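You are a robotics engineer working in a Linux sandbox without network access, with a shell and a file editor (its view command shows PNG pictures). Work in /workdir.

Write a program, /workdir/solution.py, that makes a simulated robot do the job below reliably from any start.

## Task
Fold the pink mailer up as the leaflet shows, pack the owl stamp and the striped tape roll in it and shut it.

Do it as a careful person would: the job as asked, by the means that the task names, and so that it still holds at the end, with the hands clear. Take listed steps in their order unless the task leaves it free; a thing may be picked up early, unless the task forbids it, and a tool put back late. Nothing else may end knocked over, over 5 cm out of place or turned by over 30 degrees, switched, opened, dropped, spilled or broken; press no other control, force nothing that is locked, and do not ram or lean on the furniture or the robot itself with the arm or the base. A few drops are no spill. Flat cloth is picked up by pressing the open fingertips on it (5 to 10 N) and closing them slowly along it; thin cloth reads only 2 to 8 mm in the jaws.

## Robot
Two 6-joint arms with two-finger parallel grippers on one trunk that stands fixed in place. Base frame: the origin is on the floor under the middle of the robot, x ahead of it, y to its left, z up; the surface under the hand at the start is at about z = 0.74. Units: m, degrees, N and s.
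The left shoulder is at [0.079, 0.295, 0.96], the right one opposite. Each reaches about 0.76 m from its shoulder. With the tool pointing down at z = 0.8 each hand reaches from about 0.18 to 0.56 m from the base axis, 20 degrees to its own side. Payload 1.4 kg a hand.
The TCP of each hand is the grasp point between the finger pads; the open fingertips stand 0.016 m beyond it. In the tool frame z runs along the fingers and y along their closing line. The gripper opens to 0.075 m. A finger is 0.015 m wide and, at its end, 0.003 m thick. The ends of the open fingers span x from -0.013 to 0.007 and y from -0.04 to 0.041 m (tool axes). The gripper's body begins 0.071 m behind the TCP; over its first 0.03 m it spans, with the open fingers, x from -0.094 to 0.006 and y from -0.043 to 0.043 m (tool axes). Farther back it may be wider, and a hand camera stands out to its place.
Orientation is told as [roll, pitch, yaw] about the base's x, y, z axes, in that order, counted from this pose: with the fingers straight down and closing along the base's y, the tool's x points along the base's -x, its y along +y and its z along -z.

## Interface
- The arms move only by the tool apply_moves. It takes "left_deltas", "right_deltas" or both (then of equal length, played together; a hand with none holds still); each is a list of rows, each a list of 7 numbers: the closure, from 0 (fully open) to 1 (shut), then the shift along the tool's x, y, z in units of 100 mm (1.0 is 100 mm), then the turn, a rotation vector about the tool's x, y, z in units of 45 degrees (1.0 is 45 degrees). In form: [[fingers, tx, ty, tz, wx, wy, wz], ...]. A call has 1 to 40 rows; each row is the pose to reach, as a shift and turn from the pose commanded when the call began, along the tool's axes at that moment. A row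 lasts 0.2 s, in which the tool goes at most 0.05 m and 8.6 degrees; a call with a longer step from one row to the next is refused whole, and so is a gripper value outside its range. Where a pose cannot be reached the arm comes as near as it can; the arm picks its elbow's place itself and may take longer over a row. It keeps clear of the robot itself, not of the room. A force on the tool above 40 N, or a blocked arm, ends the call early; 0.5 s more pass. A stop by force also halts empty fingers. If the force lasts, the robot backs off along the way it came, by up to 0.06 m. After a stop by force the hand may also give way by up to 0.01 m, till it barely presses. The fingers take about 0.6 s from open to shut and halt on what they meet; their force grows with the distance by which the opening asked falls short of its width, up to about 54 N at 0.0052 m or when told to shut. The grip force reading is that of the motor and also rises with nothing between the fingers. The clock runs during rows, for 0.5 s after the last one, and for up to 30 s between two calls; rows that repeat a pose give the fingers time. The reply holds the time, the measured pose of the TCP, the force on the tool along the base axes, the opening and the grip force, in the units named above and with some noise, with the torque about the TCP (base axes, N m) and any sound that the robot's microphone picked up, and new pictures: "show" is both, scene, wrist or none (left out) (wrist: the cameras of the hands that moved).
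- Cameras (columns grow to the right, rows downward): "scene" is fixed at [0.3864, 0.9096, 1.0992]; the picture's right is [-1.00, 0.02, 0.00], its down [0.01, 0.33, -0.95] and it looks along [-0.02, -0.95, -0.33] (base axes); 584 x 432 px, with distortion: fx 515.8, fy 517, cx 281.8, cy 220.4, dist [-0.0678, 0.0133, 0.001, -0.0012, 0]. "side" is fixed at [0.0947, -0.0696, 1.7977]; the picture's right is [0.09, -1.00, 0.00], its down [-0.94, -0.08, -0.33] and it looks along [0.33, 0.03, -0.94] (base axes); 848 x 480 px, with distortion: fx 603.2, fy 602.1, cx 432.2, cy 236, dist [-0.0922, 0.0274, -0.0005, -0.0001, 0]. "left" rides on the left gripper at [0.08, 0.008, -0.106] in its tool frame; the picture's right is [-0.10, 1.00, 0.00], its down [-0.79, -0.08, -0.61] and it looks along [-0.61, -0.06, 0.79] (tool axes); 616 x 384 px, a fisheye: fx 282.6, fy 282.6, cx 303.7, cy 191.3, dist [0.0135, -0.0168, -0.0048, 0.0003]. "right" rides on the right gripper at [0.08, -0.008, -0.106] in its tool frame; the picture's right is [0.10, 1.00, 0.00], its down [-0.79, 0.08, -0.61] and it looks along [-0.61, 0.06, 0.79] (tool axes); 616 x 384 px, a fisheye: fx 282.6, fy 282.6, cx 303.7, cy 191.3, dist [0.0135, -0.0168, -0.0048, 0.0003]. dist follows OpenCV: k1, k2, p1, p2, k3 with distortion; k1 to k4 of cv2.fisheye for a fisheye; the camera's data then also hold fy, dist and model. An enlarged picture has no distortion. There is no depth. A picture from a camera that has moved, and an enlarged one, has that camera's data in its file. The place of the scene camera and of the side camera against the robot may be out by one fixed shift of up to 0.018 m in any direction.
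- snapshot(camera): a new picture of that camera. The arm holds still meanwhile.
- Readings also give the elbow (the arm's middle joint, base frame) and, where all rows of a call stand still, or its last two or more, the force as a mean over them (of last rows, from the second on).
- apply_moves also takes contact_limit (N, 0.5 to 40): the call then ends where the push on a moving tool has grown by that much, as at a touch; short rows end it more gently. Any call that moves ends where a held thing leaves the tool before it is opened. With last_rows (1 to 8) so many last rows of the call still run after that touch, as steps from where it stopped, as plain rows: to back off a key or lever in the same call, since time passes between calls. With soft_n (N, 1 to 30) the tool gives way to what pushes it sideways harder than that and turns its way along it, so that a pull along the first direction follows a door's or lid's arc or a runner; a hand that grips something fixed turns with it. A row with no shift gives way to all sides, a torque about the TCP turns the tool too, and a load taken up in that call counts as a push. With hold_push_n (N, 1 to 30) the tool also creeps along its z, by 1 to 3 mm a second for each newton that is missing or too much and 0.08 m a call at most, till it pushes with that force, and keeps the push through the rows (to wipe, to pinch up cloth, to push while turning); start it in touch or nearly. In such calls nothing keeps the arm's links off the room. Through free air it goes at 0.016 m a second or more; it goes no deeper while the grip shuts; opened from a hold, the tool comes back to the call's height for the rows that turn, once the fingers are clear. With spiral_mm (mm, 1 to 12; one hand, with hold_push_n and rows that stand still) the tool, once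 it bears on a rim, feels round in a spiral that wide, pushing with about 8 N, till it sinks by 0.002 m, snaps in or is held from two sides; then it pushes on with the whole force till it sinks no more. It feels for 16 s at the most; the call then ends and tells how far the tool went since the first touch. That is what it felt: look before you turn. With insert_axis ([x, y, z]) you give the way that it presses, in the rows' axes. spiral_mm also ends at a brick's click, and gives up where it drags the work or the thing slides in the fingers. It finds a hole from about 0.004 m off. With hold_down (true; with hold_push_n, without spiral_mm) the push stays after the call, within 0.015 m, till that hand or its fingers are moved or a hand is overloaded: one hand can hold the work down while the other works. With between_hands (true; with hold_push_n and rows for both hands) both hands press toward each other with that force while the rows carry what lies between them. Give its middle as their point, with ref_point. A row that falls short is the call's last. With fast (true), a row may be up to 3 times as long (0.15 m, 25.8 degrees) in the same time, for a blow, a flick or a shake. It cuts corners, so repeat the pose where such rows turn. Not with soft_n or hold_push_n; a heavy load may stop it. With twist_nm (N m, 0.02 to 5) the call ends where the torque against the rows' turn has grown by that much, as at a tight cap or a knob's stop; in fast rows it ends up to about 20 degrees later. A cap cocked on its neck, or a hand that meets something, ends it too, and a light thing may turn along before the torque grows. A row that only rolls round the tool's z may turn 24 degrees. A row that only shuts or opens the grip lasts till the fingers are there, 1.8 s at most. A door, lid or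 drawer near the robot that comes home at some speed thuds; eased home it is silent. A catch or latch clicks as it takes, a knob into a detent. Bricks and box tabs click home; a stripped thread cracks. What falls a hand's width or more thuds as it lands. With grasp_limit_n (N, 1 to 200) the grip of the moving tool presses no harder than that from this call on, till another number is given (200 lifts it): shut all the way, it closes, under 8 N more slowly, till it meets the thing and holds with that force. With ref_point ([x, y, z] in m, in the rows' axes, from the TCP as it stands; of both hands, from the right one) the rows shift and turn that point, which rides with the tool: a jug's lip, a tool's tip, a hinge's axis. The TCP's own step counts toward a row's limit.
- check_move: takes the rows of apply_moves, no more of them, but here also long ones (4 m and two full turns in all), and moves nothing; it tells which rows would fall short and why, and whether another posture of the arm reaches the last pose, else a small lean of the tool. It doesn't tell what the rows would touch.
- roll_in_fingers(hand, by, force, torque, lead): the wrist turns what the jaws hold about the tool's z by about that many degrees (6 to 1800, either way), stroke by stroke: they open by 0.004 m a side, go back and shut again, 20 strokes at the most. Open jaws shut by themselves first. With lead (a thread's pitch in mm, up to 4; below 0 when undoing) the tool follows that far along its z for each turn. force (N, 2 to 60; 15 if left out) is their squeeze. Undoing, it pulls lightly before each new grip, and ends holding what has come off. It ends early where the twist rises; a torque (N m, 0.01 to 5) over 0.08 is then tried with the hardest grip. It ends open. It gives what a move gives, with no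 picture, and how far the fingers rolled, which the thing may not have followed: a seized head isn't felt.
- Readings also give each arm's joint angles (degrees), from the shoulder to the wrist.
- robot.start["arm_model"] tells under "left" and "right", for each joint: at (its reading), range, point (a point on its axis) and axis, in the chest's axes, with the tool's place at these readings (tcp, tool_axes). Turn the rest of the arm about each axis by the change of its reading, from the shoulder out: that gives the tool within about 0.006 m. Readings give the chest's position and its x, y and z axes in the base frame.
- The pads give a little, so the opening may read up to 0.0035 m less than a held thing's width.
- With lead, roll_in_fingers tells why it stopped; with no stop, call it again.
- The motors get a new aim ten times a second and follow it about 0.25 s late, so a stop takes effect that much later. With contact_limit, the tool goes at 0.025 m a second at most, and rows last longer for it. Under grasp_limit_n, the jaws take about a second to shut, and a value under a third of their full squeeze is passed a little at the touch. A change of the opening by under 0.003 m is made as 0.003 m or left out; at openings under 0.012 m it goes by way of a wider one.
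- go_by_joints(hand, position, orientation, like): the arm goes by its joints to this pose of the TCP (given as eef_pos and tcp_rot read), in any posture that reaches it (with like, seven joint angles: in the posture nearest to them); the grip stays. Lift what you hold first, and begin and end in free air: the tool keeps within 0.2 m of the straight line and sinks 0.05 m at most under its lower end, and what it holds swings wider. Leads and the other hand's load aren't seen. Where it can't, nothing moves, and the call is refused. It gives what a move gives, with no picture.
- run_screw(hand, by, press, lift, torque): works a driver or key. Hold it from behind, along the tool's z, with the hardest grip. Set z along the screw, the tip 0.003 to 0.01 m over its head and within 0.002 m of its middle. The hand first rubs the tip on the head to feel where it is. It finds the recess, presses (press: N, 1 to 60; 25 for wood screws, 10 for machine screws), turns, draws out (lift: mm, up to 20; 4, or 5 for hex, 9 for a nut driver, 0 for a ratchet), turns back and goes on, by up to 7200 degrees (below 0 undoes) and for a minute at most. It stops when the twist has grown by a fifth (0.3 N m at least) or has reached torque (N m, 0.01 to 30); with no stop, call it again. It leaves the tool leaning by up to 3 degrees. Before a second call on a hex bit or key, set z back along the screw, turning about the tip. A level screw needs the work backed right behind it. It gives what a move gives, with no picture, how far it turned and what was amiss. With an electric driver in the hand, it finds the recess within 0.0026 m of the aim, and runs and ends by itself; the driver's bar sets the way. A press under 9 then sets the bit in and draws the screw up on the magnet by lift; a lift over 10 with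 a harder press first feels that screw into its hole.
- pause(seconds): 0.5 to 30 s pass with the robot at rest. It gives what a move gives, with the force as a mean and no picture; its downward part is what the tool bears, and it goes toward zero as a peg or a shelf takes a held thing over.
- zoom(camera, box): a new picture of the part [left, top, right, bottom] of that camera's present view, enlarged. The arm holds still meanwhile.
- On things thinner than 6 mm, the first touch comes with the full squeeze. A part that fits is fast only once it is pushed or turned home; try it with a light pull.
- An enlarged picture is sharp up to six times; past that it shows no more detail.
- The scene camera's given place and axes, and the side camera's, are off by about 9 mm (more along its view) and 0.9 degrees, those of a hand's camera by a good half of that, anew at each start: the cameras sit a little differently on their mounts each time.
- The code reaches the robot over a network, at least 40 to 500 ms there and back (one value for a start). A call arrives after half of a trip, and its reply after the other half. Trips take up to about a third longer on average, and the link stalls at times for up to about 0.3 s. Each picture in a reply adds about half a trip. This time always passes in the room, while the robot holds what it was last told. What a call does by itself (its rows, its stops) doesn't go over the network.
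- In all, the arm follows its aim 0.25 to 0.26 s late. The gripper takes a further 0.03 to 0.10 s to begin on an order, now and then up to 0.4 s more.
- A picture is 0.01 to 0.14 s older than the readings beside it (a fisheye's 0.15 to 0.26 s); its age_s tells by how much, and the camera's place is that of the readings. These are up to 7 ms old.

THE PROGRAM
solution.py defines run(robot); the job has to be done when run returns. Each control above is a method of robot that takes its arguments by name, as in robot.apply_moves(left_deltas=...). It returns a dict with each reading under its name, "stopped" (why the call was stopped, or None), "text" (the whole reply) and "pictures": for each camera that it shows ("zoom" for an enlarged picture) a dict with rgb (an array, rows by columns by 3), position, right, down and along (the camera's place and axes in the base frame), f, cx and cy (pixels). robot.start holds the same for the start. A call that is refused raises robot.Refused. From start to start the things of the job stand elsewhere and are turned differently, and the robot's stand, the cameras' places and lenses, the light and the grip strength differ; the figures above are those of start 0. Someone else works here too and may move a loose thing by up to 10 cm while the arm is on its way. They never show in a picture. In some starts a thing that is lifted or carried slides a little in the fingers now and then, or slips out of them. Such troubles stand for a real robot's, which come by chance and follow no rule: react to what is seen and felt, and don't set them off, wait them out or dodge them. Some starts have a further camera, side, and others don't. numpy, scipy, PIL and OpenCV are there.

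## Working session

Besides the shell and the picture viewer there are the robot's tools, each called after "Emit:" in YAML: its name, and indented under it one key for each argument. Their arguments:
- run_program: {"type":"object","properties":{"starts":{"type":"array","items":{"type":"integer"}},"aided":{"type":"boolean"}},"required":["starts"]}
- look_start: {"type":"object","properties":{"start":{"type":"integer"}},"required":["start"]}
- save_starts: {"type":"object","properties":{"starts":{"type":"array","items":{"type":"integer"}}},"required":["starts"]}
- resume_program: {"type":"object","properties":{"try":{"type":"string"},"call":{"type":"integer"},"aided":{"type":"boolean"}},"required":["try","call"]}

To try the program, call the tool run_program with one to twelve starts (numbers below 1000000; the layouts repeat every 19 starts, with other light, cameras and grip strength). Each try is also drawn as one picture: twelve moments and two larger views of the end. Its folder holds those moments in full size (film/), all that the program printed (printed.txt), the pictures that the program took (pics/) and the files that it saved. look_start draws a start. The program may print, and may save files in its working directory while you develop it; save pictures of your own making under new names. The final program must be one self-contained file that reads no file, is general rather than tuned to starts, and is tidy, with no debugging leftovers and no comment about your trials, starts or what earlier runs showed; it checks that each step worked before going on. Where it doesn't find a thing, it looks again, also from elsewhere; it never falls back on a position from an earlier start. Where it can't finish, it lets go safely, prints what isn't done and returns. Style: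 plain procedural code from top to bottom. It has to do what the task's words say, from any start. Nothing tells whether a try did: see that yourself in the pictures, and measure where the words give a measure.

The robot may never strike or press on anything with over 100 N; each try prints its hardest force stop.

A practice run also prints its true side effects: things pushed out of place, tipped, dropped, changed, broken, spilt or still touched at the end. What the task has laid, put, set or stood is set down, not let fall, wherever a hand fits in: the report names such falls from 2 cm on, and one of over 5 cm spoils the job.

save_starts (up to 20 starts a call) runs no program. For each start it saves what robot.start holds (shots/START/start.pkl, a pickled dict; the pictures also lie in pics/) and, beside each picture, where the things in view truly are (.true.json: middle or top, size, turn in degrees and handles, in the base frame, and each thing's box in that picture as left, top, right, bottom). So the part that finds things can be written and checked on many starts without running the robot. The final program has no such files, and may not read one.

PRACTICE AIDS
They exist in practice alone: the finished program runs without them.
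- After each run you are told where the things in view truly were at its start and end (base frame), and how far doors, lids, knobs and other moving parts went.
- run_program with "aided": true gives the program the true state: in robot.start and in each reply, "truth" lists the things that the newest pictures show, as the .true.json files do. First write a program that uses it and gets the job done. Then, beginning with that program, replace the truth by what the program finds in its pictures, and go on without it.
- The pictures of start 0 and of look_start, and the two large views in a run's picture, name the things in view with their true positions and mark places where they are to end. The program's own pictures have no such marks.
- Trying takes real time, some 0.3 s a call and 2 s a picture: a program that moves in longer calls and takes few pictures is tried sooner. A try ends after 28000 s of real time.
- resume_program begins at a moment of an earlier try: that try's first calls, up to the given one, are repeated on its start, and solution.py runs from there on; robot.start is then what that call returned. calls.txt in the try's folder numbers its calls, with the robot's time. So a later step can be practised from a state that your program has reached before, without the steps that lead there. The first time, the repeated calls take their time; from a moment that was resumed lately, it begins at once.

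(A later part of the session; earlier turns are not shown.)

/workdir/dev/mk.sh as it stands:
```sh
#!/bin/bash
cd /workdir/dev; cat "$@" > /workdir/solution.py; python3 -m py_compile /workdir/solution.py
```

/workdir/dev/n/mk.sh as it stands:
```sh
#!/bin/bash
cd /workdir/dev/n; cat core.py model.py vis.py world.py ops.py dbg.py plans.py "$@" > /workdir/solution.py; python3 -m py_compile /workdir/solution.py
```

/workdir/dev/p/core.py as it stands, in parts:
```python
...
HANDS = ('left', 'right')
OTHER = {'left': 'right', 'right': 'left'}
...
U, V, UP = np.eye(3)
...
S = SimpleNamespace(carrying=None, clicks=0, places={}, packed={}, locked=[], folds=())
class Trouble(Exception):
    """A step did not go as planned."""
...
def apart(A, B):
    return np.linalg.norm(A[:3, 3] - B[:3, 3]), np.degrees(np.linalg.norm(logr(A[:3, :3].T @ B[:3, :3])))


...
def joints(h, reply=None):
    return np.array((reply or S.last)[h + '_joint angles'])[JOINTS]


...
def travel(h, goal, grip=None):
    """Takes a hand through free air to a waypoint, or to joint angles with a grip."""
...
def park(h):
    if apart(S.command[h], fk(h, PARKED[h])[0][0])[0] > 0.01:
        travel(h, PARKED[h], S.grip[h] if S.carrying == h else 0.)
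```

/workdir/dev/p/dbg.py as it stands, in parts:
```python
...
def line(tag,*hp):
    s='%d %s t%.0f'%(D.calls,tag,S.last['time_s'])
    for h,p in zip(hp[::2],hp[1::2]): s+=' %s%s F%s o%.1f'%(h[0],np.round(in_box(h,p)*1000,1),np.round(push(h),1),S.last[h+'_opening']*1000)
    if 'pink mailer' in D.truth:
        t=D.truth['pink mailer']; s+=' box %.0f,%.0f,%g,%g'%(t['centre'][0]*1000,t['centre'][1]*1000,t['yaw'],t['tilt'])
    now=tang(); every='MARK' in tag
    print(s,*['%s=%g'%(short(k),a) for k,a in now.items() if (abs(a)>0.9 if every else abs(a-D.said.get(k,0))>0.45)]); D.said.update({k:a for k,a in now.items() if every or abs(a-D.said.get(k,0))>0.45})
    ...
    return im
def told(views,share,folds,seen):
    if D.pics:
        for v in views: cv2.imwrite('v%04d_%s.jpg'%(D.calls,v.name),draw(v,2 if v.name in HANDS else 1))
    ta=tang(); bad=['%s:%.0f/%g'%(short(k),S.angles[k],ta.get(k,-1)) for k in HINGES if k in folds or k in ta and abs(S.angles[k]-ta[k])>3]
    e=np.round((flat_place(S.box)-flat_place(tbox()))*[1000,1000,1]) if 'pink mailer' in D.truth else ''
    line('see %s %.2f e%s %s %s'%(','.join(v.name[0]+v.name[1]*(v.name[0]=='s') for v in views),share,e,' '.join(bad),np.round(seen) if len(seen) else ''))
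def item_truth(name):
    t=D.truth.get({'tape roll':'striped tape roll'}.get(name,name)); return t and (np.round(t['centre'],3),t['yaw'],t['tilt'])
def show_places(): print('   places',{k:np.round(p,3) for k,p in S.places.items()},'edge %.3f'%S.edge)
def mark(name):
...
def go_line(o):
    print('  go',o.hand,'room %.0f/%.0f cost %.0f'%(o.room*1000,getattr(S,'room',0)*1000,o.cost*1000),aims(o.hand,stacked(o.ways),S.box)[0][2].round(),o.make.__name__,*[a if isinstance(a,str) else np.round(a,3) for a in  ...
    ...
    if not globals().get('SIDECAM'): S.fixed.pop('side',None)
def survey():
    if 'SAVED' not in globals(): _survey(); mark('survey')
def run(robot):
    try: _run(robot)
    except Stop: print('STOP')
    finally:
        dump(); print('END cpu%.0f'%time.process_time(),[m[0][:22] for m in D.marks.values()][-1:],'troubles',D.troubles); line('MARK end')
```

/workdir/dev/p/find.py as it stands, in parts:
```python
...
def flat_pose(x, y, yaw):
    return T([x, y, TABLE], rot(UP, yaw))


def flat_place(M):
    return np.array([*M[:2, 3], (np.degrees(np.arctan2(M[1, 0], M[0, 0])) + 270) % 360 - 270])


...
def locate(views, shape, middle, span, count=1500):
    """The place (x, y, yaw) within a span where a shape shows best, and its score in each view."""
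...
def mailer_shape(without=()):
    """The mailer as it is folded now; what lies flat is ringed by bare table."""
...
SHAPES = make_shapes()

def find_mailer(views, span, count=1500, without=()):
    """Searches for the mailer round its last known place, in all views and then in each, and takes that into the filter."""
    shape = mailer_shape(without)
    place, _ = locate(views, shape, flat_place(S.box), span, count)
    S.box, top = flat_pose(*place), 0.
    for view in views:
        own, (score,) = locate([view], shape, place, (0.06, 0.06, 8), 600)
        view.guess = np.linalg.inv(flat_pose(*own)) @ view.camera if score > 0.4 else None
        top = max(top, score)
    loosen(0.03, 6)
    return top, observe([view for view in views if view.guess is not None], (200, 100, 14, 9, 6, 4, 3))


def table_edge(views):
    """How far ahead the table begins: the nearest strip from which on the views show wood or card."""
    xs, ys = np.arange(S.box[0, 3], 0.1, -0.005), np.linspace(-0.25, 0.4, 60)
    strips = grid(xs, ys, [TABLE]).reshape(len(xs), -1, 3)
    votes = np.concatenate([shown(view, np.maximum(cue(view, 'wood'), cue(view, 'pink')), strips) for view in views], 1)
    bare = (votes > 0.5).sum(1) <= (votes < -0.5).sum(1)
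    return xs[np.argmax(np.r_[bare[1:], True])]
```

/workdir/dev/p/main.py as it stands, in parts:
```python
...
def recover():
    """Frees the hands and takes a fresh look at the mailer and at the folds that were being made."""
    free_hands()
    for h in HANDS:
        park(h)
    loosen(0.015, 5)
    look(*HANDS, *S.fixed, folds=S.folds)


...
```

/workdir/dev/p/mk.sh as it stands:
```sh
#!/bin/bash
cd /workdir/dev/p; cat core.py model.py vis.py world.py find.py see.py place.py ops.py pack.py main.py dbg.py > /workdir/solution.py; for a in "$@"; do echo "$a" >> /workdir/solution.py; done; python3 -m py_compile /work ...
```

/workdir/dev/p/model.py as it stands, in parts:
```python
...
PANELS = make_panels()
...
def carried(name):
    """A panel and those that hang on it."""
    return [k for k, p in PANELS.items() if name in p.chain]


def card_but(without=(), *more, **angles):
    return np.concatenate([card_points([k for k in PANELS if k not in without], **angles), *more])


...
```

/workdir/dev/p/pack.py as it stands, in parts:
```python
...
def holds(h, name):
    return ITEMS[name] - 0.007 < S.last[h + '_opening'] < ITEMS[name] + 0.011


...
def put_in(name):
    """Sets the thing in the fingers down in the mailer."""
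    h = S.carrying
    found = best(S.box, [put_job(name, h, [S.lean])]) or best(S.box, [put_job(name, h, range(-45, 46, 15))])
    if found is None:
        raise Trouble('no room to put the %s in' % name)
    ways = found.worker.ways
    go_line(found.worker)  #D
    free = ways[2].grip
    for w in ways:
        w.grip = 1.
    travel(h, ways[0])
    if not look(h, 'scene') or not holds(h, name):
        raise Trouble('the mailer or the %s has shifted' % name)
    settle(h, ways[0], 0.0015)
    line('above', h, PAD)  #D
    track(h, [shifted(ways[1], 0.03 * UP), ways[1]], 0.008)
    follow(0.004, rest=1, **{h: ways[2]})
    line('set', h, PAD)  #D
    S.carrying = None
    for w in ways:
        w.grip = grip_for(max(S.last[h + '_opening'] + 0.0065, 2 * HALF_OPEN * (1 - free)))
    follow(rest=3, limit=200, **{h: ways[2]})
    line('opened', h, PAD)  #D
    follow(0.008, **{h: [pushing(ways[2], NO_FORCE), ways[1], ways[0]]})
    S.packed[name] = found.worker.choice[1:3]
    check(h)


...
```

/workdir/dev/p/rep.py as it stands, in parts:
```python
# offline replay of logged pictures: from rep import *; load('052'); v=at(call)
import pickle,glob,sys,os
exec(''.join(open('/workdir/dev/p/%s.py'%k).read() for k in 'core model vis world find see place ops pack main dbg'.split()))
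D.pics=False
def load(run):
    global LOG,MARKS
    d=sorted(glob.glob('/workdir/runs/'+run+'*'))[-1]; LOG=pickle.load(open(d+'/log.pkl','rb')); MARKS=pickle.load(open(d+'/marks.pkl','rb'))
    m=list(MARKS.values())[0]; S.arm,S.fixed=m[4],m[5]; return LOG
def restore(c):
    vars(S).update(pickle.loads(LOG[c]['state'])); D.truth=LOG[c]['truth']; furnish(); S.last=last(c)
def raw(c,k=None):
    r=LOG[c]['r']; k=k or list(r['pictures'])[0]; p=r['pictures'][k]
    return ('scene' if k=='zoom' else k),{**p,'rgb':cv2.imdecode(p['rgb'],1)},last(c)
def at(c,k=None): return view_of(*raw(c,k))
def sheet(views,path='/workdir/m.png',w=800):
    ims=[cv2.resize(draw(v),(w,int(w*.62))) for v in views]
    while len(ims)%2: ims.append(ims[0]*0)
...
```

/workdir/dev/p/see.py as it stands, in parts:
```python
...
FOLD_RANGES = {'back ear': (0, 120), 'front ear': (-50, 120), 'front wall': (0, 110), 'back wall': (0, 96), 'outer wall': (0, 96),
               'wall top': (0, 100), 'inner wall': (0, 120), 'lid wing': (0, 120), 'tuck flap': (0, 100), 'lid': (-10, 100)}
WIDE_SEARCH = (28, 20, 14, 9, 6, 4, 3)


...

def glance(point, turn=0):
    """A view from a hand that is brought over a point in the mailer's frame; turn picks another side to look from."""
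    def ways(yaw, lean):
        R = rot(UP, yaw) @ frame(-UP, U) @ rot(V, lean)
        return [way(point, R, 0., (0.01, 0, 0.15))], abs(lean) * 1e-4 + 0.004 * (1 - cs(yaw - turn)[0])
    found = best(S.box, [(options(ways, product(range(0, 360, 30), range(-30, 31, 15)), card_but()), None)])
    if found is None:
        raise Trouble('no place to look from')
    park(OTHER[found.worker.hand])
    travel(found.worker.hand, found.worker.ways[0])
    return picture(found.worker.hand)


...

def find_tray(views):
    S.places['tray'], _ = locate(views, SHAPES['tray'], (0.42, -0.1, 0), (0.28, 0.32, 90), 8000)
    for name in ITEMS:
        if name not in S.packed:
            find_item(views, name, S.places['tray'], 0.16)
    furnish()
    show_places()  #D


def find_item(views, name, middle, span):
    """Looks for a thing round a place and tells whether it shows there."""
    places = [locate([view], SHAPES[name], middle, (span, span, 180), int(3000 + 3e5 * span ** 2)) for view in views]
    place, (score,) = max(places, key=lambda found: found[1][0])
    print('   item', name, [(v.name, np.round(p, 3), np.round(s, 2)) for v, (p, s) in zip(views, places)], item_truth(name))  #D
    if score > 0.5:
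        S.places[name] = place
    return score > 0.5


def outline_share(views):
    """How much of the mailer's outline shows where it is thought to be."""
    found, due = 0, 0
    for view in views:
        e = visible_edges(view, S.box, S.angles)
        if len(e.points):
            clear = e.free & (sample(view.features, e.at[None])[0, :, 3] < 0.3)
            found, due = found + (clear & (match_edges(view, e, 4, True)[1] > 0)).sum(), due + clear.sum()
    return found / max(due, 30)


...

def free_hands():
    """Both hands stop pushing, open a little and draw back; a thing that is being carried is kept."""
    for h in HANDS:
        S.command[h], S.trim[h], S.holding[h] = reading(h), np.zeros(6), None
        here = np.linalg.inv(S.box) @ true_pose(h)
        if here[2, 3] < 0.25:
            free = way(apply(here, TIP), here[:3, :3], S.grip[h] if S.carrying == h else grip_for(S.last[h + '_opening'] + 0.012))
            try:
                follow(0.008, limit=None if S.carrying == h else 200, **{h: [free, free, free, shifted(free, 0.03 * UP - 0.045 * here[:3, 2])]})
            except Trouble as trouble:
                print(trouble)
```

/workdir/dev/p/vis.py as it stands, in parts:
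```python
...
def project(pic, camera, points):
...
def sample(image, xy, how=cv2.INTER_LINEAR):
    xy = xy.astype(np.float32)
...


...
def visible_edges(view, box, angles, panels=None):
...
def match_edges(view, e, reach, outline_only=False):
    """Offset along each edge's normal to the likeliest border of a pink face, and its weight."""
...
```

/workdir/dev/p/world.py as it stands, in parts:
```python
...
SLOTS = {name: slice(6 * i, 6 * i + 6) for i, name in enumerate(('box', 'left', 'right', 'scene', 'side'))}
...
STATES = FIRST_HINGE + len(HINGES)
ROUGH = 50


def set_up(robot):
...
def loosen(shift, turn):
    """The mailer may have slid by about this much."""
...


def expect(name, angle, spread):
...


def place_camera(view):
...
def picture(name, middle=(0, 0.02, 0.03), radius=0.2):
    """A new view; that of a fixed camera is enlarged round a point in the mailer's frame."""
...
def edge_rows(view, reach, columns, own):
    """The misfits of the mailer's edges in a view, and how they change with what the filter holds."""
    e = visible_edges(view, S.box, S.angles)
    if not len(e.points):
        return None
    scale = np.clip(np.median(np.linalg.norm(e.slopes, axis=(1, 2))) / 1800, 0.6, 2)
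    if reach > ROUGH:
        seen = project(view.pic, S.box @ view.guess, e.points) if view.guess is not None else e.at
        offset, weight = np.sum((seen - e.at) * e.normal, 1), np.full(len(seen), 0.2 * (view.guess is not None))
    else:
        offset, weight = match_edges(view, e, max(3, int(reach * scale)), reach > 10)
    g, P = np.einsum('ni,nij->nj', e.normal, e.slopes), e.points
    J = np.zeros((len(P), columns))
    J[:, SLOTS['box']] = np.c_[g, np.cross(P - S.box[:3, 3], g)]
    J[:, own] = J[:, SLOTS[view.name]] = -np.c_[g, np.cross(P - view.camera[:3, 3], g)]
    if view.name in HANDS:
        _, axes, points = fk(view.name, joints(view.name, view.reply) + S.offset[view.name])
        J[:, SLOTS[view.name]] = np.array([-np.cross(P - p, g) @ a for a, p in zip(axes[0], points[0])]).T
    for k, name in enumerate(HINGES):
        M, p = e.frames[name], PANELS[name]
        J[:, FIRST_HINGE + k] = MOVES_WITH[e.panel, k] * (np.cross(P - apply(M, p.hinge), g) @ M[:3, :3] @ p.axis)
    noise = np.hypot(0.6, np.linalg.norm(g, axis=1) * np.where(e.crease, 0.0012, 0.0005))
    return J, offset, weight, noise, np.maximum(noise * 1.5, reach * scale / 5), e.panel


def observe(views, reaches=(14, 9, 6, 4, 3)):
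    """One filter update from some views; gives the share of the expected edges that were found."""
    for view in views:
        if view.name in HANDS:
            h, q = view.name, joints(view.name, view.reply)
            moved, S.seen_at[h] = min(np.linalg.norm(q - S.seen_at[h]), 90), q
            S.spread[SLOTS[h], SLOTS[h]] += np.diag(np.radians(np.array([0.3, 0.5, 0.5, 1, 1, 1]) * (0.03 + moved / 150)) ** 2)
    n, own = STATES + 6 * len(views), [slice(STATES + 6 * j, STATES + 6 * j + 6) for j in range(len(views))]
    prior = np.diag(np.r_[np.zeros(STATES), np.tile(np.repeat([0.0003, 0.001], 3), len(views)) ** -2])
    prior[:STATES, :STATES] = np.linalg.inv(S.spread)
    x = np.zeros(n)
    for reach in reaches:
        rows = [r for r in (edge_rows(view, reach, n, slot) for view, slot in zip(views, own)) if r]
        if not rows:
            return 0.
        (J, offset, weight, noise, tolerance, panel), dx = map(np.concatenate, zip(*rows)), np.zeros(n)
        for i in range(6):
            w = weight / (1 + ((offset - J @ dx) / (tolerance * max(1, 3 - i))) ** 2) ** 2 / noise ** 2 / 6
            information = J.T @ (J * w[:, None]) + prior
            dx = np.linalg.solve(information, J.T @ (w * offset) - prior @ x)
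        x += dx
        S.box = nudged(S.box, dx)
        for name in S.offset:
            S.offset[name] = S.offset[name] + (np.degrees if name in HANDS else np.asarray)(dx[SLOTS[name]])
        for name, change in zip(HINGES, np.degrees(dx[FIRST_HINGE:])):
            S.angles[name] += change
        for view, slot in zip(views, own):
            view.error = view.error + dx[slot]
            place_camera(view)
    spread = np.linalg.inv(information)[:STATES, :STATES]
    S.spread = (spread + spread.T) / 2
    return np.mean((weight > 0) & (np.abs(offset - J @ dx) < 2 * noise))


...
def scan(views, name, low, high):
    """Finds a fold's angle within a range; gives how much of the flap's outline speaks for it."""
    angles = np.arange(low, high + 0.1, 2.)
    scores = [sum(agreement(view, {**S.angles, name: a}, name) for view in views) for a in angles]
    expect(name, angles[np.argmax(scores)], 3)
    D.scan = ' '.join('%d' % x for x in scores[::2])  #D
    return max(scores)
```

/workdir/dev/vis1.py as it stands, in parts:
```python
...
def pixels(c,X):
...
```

View /workdir/m.png

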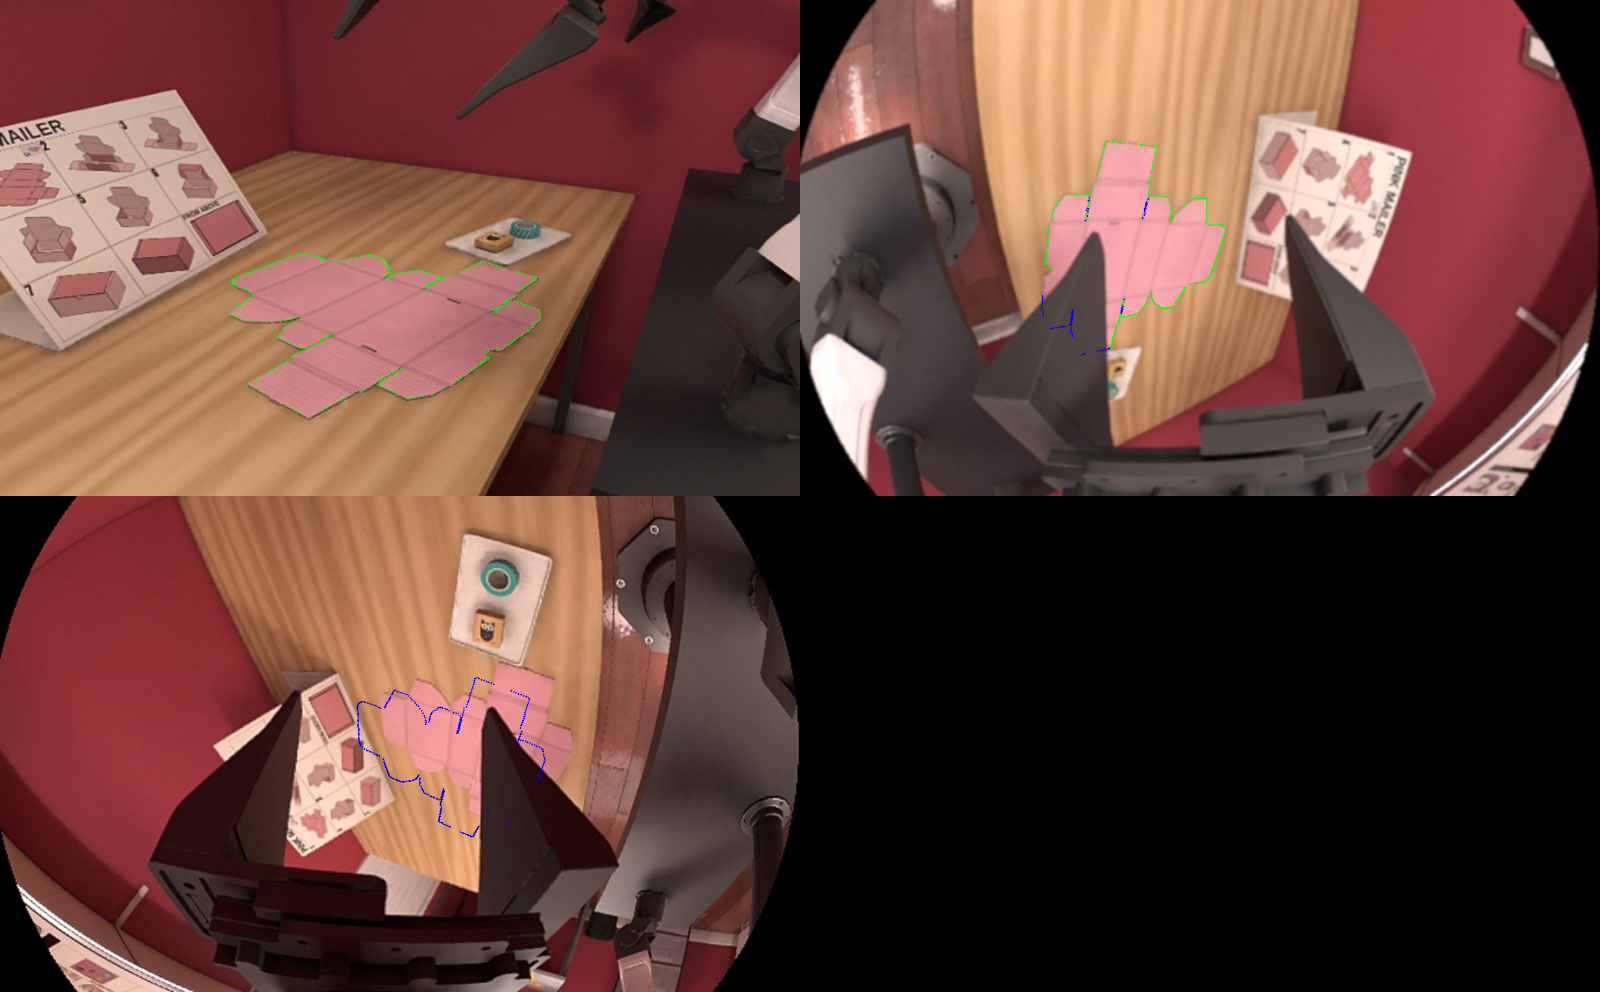

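```bash
cd /workdir/dev/p; python3 - <<'E'
s=open('find.py').read()
a=s.index("def find_mailer("); b=s.index("def table_edge(")
s=s[:a]+s[b:]
open('find.py','w').write(s)

s=open('world.py').read()
s=s.replace("""        seen = project(view.pic, S.box @ view.guess, e.points) if view.guess is not None else e.at
        offset, weight = np.sum((seen - e.at) * e.normal, 1), np.full(len(seen), 0.2 * (view.guess is not None))
""","""        offset, weight = np.sum((project(view.pic, S.box @ view.guess, e.points) - e.at) * e.normal, 1), np.full(len(e.at), 0.2)
""")
s=s.replace('''def observe(views, reaches=(14, 9, 6, 4, 3)):
    """One filter update from some views; gives the share of the expected edges that were found."""
    for view in views:
        if view.name in HANDS:
            h, q = view.name, joints(view.name, view.reply)
            moved, S.seen_at[h] = min(np.linalg.norm(q - S.seen_at[h]), 90), q
            S.spread[SLOTS[h], SLOTS[h]] += np.diag(np.radians(np.array([0.3, 0.5, 0.5, 1, 1, 1]) * (0.03 + moved / 150)) ** 2)
''','''def age_offsets(h):
    """An arm's joint offsets change as it moves."""
    moved, S.seen_at[h] = min(np.linalg.norm(joints(h) - S.seen_at[h]), 90), joints(h)
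    S.spread[SLOTS[h], SLOTS[h]] += np.diag(np.radians(np.array([0.3, 0.5, 0.5, 1, 1, 1]) * (0.03 + moved / 150)) ** 2)


def observe(views, reaches):
    """One filter update from some views, with edges sought within ever fewer pixels."""
''')
s=s.replace("            return 0.\n        (J, offset","            return\n        (J, offset")
s=s.replace("""    return np.mean((weight > 0) & (np.abs(offset - J @ dx) < 2 * noise))
""","")
s=s.replace("""    expect(name, angles[np.argmax(scores)], 3)
""","""    expect(name, angles[np.argmax(scores)] if max(scores) > FAINT else S.angles[name], 3)
""")
s=s.replace("ROUGH = 50\n","ROUGH = 50\nFAINT = 6\n")
open('world.py','w').write(s)

s=open('see.py').read()
s=s.replace("WIDE_SEARCH = (28, 20, 14, 9, 6, 4, 3)\n","MOVED = (0.13, 0.13, 35)\n")
a=s.index("def survey("); b=s.index("def find_tray(")
s=s[:a]+'''def survey():
    """Finds the mailer and what stands round it, and sees that both hands' cameras have it in sight."""
    views = overview()
    for count in (3000, 30000):
        S.box = flat_pose(*locate(views, mailer_shape(), (0.4, 0.1, -90), (0.3, 0.4, 180), count)[0])
        found = take_in(views)
        if found:
            break
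    else:
        raise Trouble('the mailer is not to be seen')
    S.edge = table_edge(found)
    S.places['leaflet'], _ = locate(found, SHAPES['leaflet'], (0.7, 0.15, 0), (0.2, 0.35, 35), 20000)
    for h in set(HANDS) - {view.name for view in found}:
        found += take_in([glance(0.05 * UP, hands=[h])])
    find_tray(found)


'''+s[b:]
s=s.replace("def glance(point, turn=0):","def glance(point, turn=0, hands=HANDS):").replace(", card_but()), None)])",", card_but(), hands=hands), None)])")
a=s.index("def outline_share("); b=s.index("def free_hands(")
s=s[:a]+'''def outline_share(view, without=()):
    """How much of the mailer's outline shows where it is thought to be."""
    e = visible_edges(view, S.box, S.angles, ~np.isin(list(PANELS), without))
    if not len(e.points):
        return 0.
    clear = e.free & (sample(view.features, e.at[None])[0, :, 3] < 0.3)
    return (clear & (match_edges(view, e, 4, True)[1] > 0)).sum() / max(clear.sum(), 30)


def lock(view, without, span=None):
    """Tries a view by itself, after a search within a span if one is given; where the outline fits, notes how its camera stands."""
    before, reaches = deepcopy((S.box, S.angles, S.offset, S.spread)), (20, 14, 9, 6, 4, 3)
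    if span:
        view.guess = np.linalg.inv(flat_pose(*locate([view], mailer_shape(without), flat_place(S.box), span, 3000)[0])) @ view.camera
        reaches = (200, 100, *reaches)
        loosen(0.05, 15)
    observe([view], reaches)
    view.share = outline_share(view, without)  #D
    view.guess = np.linalg.inv(S.box) @ view.camera if outline_share(view, without) > 0.6 else None
    (S.box, S.angles, S.offset, S.spread), view.error = before, np.zeros(6)
    place_camera(view)
    return view.guess is not None


def take_in(views, folds=()):
    """Brings the mailer's place and some of its folds up to date; gives the views in which it was found."""
    without = [k for name in folds for k in carried(name)]
    for h in {view.name for view in views} & set(HANDS):
        age_offsets(h)
    lost = [view for view in views if not lock(view, without)]
    if any([lock(view, without, MOVED) for view in lost]):
        loosen(0.04, 10)
    found, spread = [view for view in views if view.guess is not None], S.spread.copy()
    observe(found, (200, 100, 6, 4, 3))
    if found and folds:
        S.spread = spread
        S.seen = {name: scan(found, name, *FOLD_RANGES[name.replace('left ', '').replace('right ', '')]) for name in folds}
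        observe(found, (6, 4, 3))
    told(views, lost, folds)  #D
    return found


def look(*cameras, folds=()):
    return take_in([picture(name) for name in cameras], folds)


def check(h, *folds):
    """Sees where the mailer has got to and how some folds have set."""
    loosen(0.006, 2.5)
    if not look(h, *S.fixed, *([] if S.holding[OTHER[h]] else [OTHER[h]]), folds=folds):
        raise Trouble('the mailer is not to be seen')


def still_there(h):
    """Has a hand look at the mailer, and the other cameras too if it sees too little."""
    before = S.box
    if not (look(h) or look(*S.fixed, OTHER[h])) or apart(before, S.box)[0] > 0.015 or apart(before, S.box)[1] > 6:
        raise Trouble('the mailer is not where it was')


def approach(o):
    """Brings a hand to the first waypoint of an option, has it look from there and lays the waypoints out anew."""
    go_line(o)  #D
    if not S.holding[OTHER[o.hand]]:
        park(OTHER[o.hand])
    travel(o.hand, o.ways[0])
    still_there(o.hand)
    o.ways = o.make(*o.choice)[0] or o.ways
    return o.hand, o.ways


'''+s[b:]
open('see.py','w').write(s)

s=open('pack.py').read()
s=s.replace("""    if not look(h, 'scene') or not holds(h, name):
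        raise Trouble('the mailer or the %s has shifted' % name)
""","""    still_there(h)
    if not holds(h, name):
        raise Trouble('the %s has slipped' % name)
""")
open('pack.py','w').write(s)

s=open('main.py').read()
s=s.replace("""    look(*HANDS, *S.fixed, folds=S.folds)
""","""    if not look(*HANDS, *S.fixed, folds=S.folds):
        raise Trouble('the mailer is not to be seen')
""")
open('main.py','w').write(s)

s=open('dbg.py').read()
s=s.replace("def told(views,share,folds,seen):","def told(views,lost,folds):")
s=s.replace("""line('see %s %.2f e%s %s %s'%(','.join(v.name[0]+v.name[1]*(v.name[0]=='s') for v in views),share,e,' '.join(bad),np.round(seen) if len(seen) else ''))""",
"""line('see %s e%s %s %s'%(' '.join(v.name[0]+v.name[1]*(v.name[0]=='s')+'?'*any(v is x for x in lost)+'%.2f/%.2f'%(v.share,outline_share(v)) for v in views),e,' '.join(bad),np.round([S.seen.get(k,-1) for k in folds]) if folds and hasattr(S,'seen') else ''))""")
s=s.replace("print('   places',","print('   places',")
open('dbg.py','w').write(s)
s=open('see.py').read()
s=s.replace("""print('   item', name, [(v.name, np.round(p, 3), np.round(s, 2)) for v, (p, s) in zip(views, places)], item_truth(name))""","""print('   item', name[:4], *['%s%s%.2f' % (v.name[0], np.round(p * [1000, 1000, 1]), s[0]) for v, (p, s) in zip(views, places)], item_truth(name))""")
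open('see.py','w').write(s)
s=open('dbg.py').read()
s=s.replace("return t and (np.round(t['centre'],3),t['yaw'],t['tilt'])","return t and 'T%s %g %g'%(np.round(np.array(t['centre'])*1000),t['yaw'],t['tilt'])")
s=s.replace("print('   places',{k:np.round(p,3) for k,p in S.places.items()},","print('   places',*['%s%s'%(k[:4],np.round(p*[1000,1000,1])) for k,p in S.places.items()],")
open('dbg.py','w').write(s)
E
cat > /tmp/a.py <<'E'
exec(open('/workdir/dev/p/rep.py').read())
L=load('052'); restore(0); restore(5); views=[at(c) for c in (3,4,5)]
overview=lambda:views
t=time.time(); _survey(); print(time.time()-t,S.offset)
sheet(views)
E
python3 /tmp/a.py; tail -n +58 /tmp/dryA.txt | grep -E "===|Stopp|Trying|Error|sim "
```

```text
0 see sc1.00/1.00 l1.00/1.00 r1.00/0.99 e[9 2 0]   t7 box 419,116,-105,0
   item owl  s[419 -167 162]0.66 l[420 -155 4]0.27 r[419 -168 -194]0.76 T[410 -171 753] 165 0
   item tape s[391 -244 -11]0.55 l[412 -150 93]0.16 r[391 -245 127]0.98 T[383 -249 753] -20 0
   places leaf[758 147 1] tray[407 -207 -21] owl [419 -168 -194] tape[391 -245 127] edge 0.258
8.54059624671936 {'left': array([-0.30967, -1.01603, -0.46629, -2.23803, -0.967281, -1.24111]), 'right': array([-0.183094, 0.340986, 0.192773, -1.91603, -1.00657, 5.30979]), 'scene': array([0.0190009, -0.0189098, -0.00809837, 0.0086647, 0.0103717, -9.0885e-05]), 'side': array([0, 0, 0, 0, 0, 0])}
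sim 990 real 78
=== start 8
sim 979 real 44
=== start 9
sim 951 real 99
=== start 10
sim 1027 real 74
=== start 11
sim 933 real 31
```

```bash
cd /workdir/dev/p; ./mk.sh "STOP='lift the back ears'"; ps aux | grep dry | head -3
```

```text
agent     7757  0.0  0.0   4320  2632 ?        S    18:43   0:00 grep dry
```

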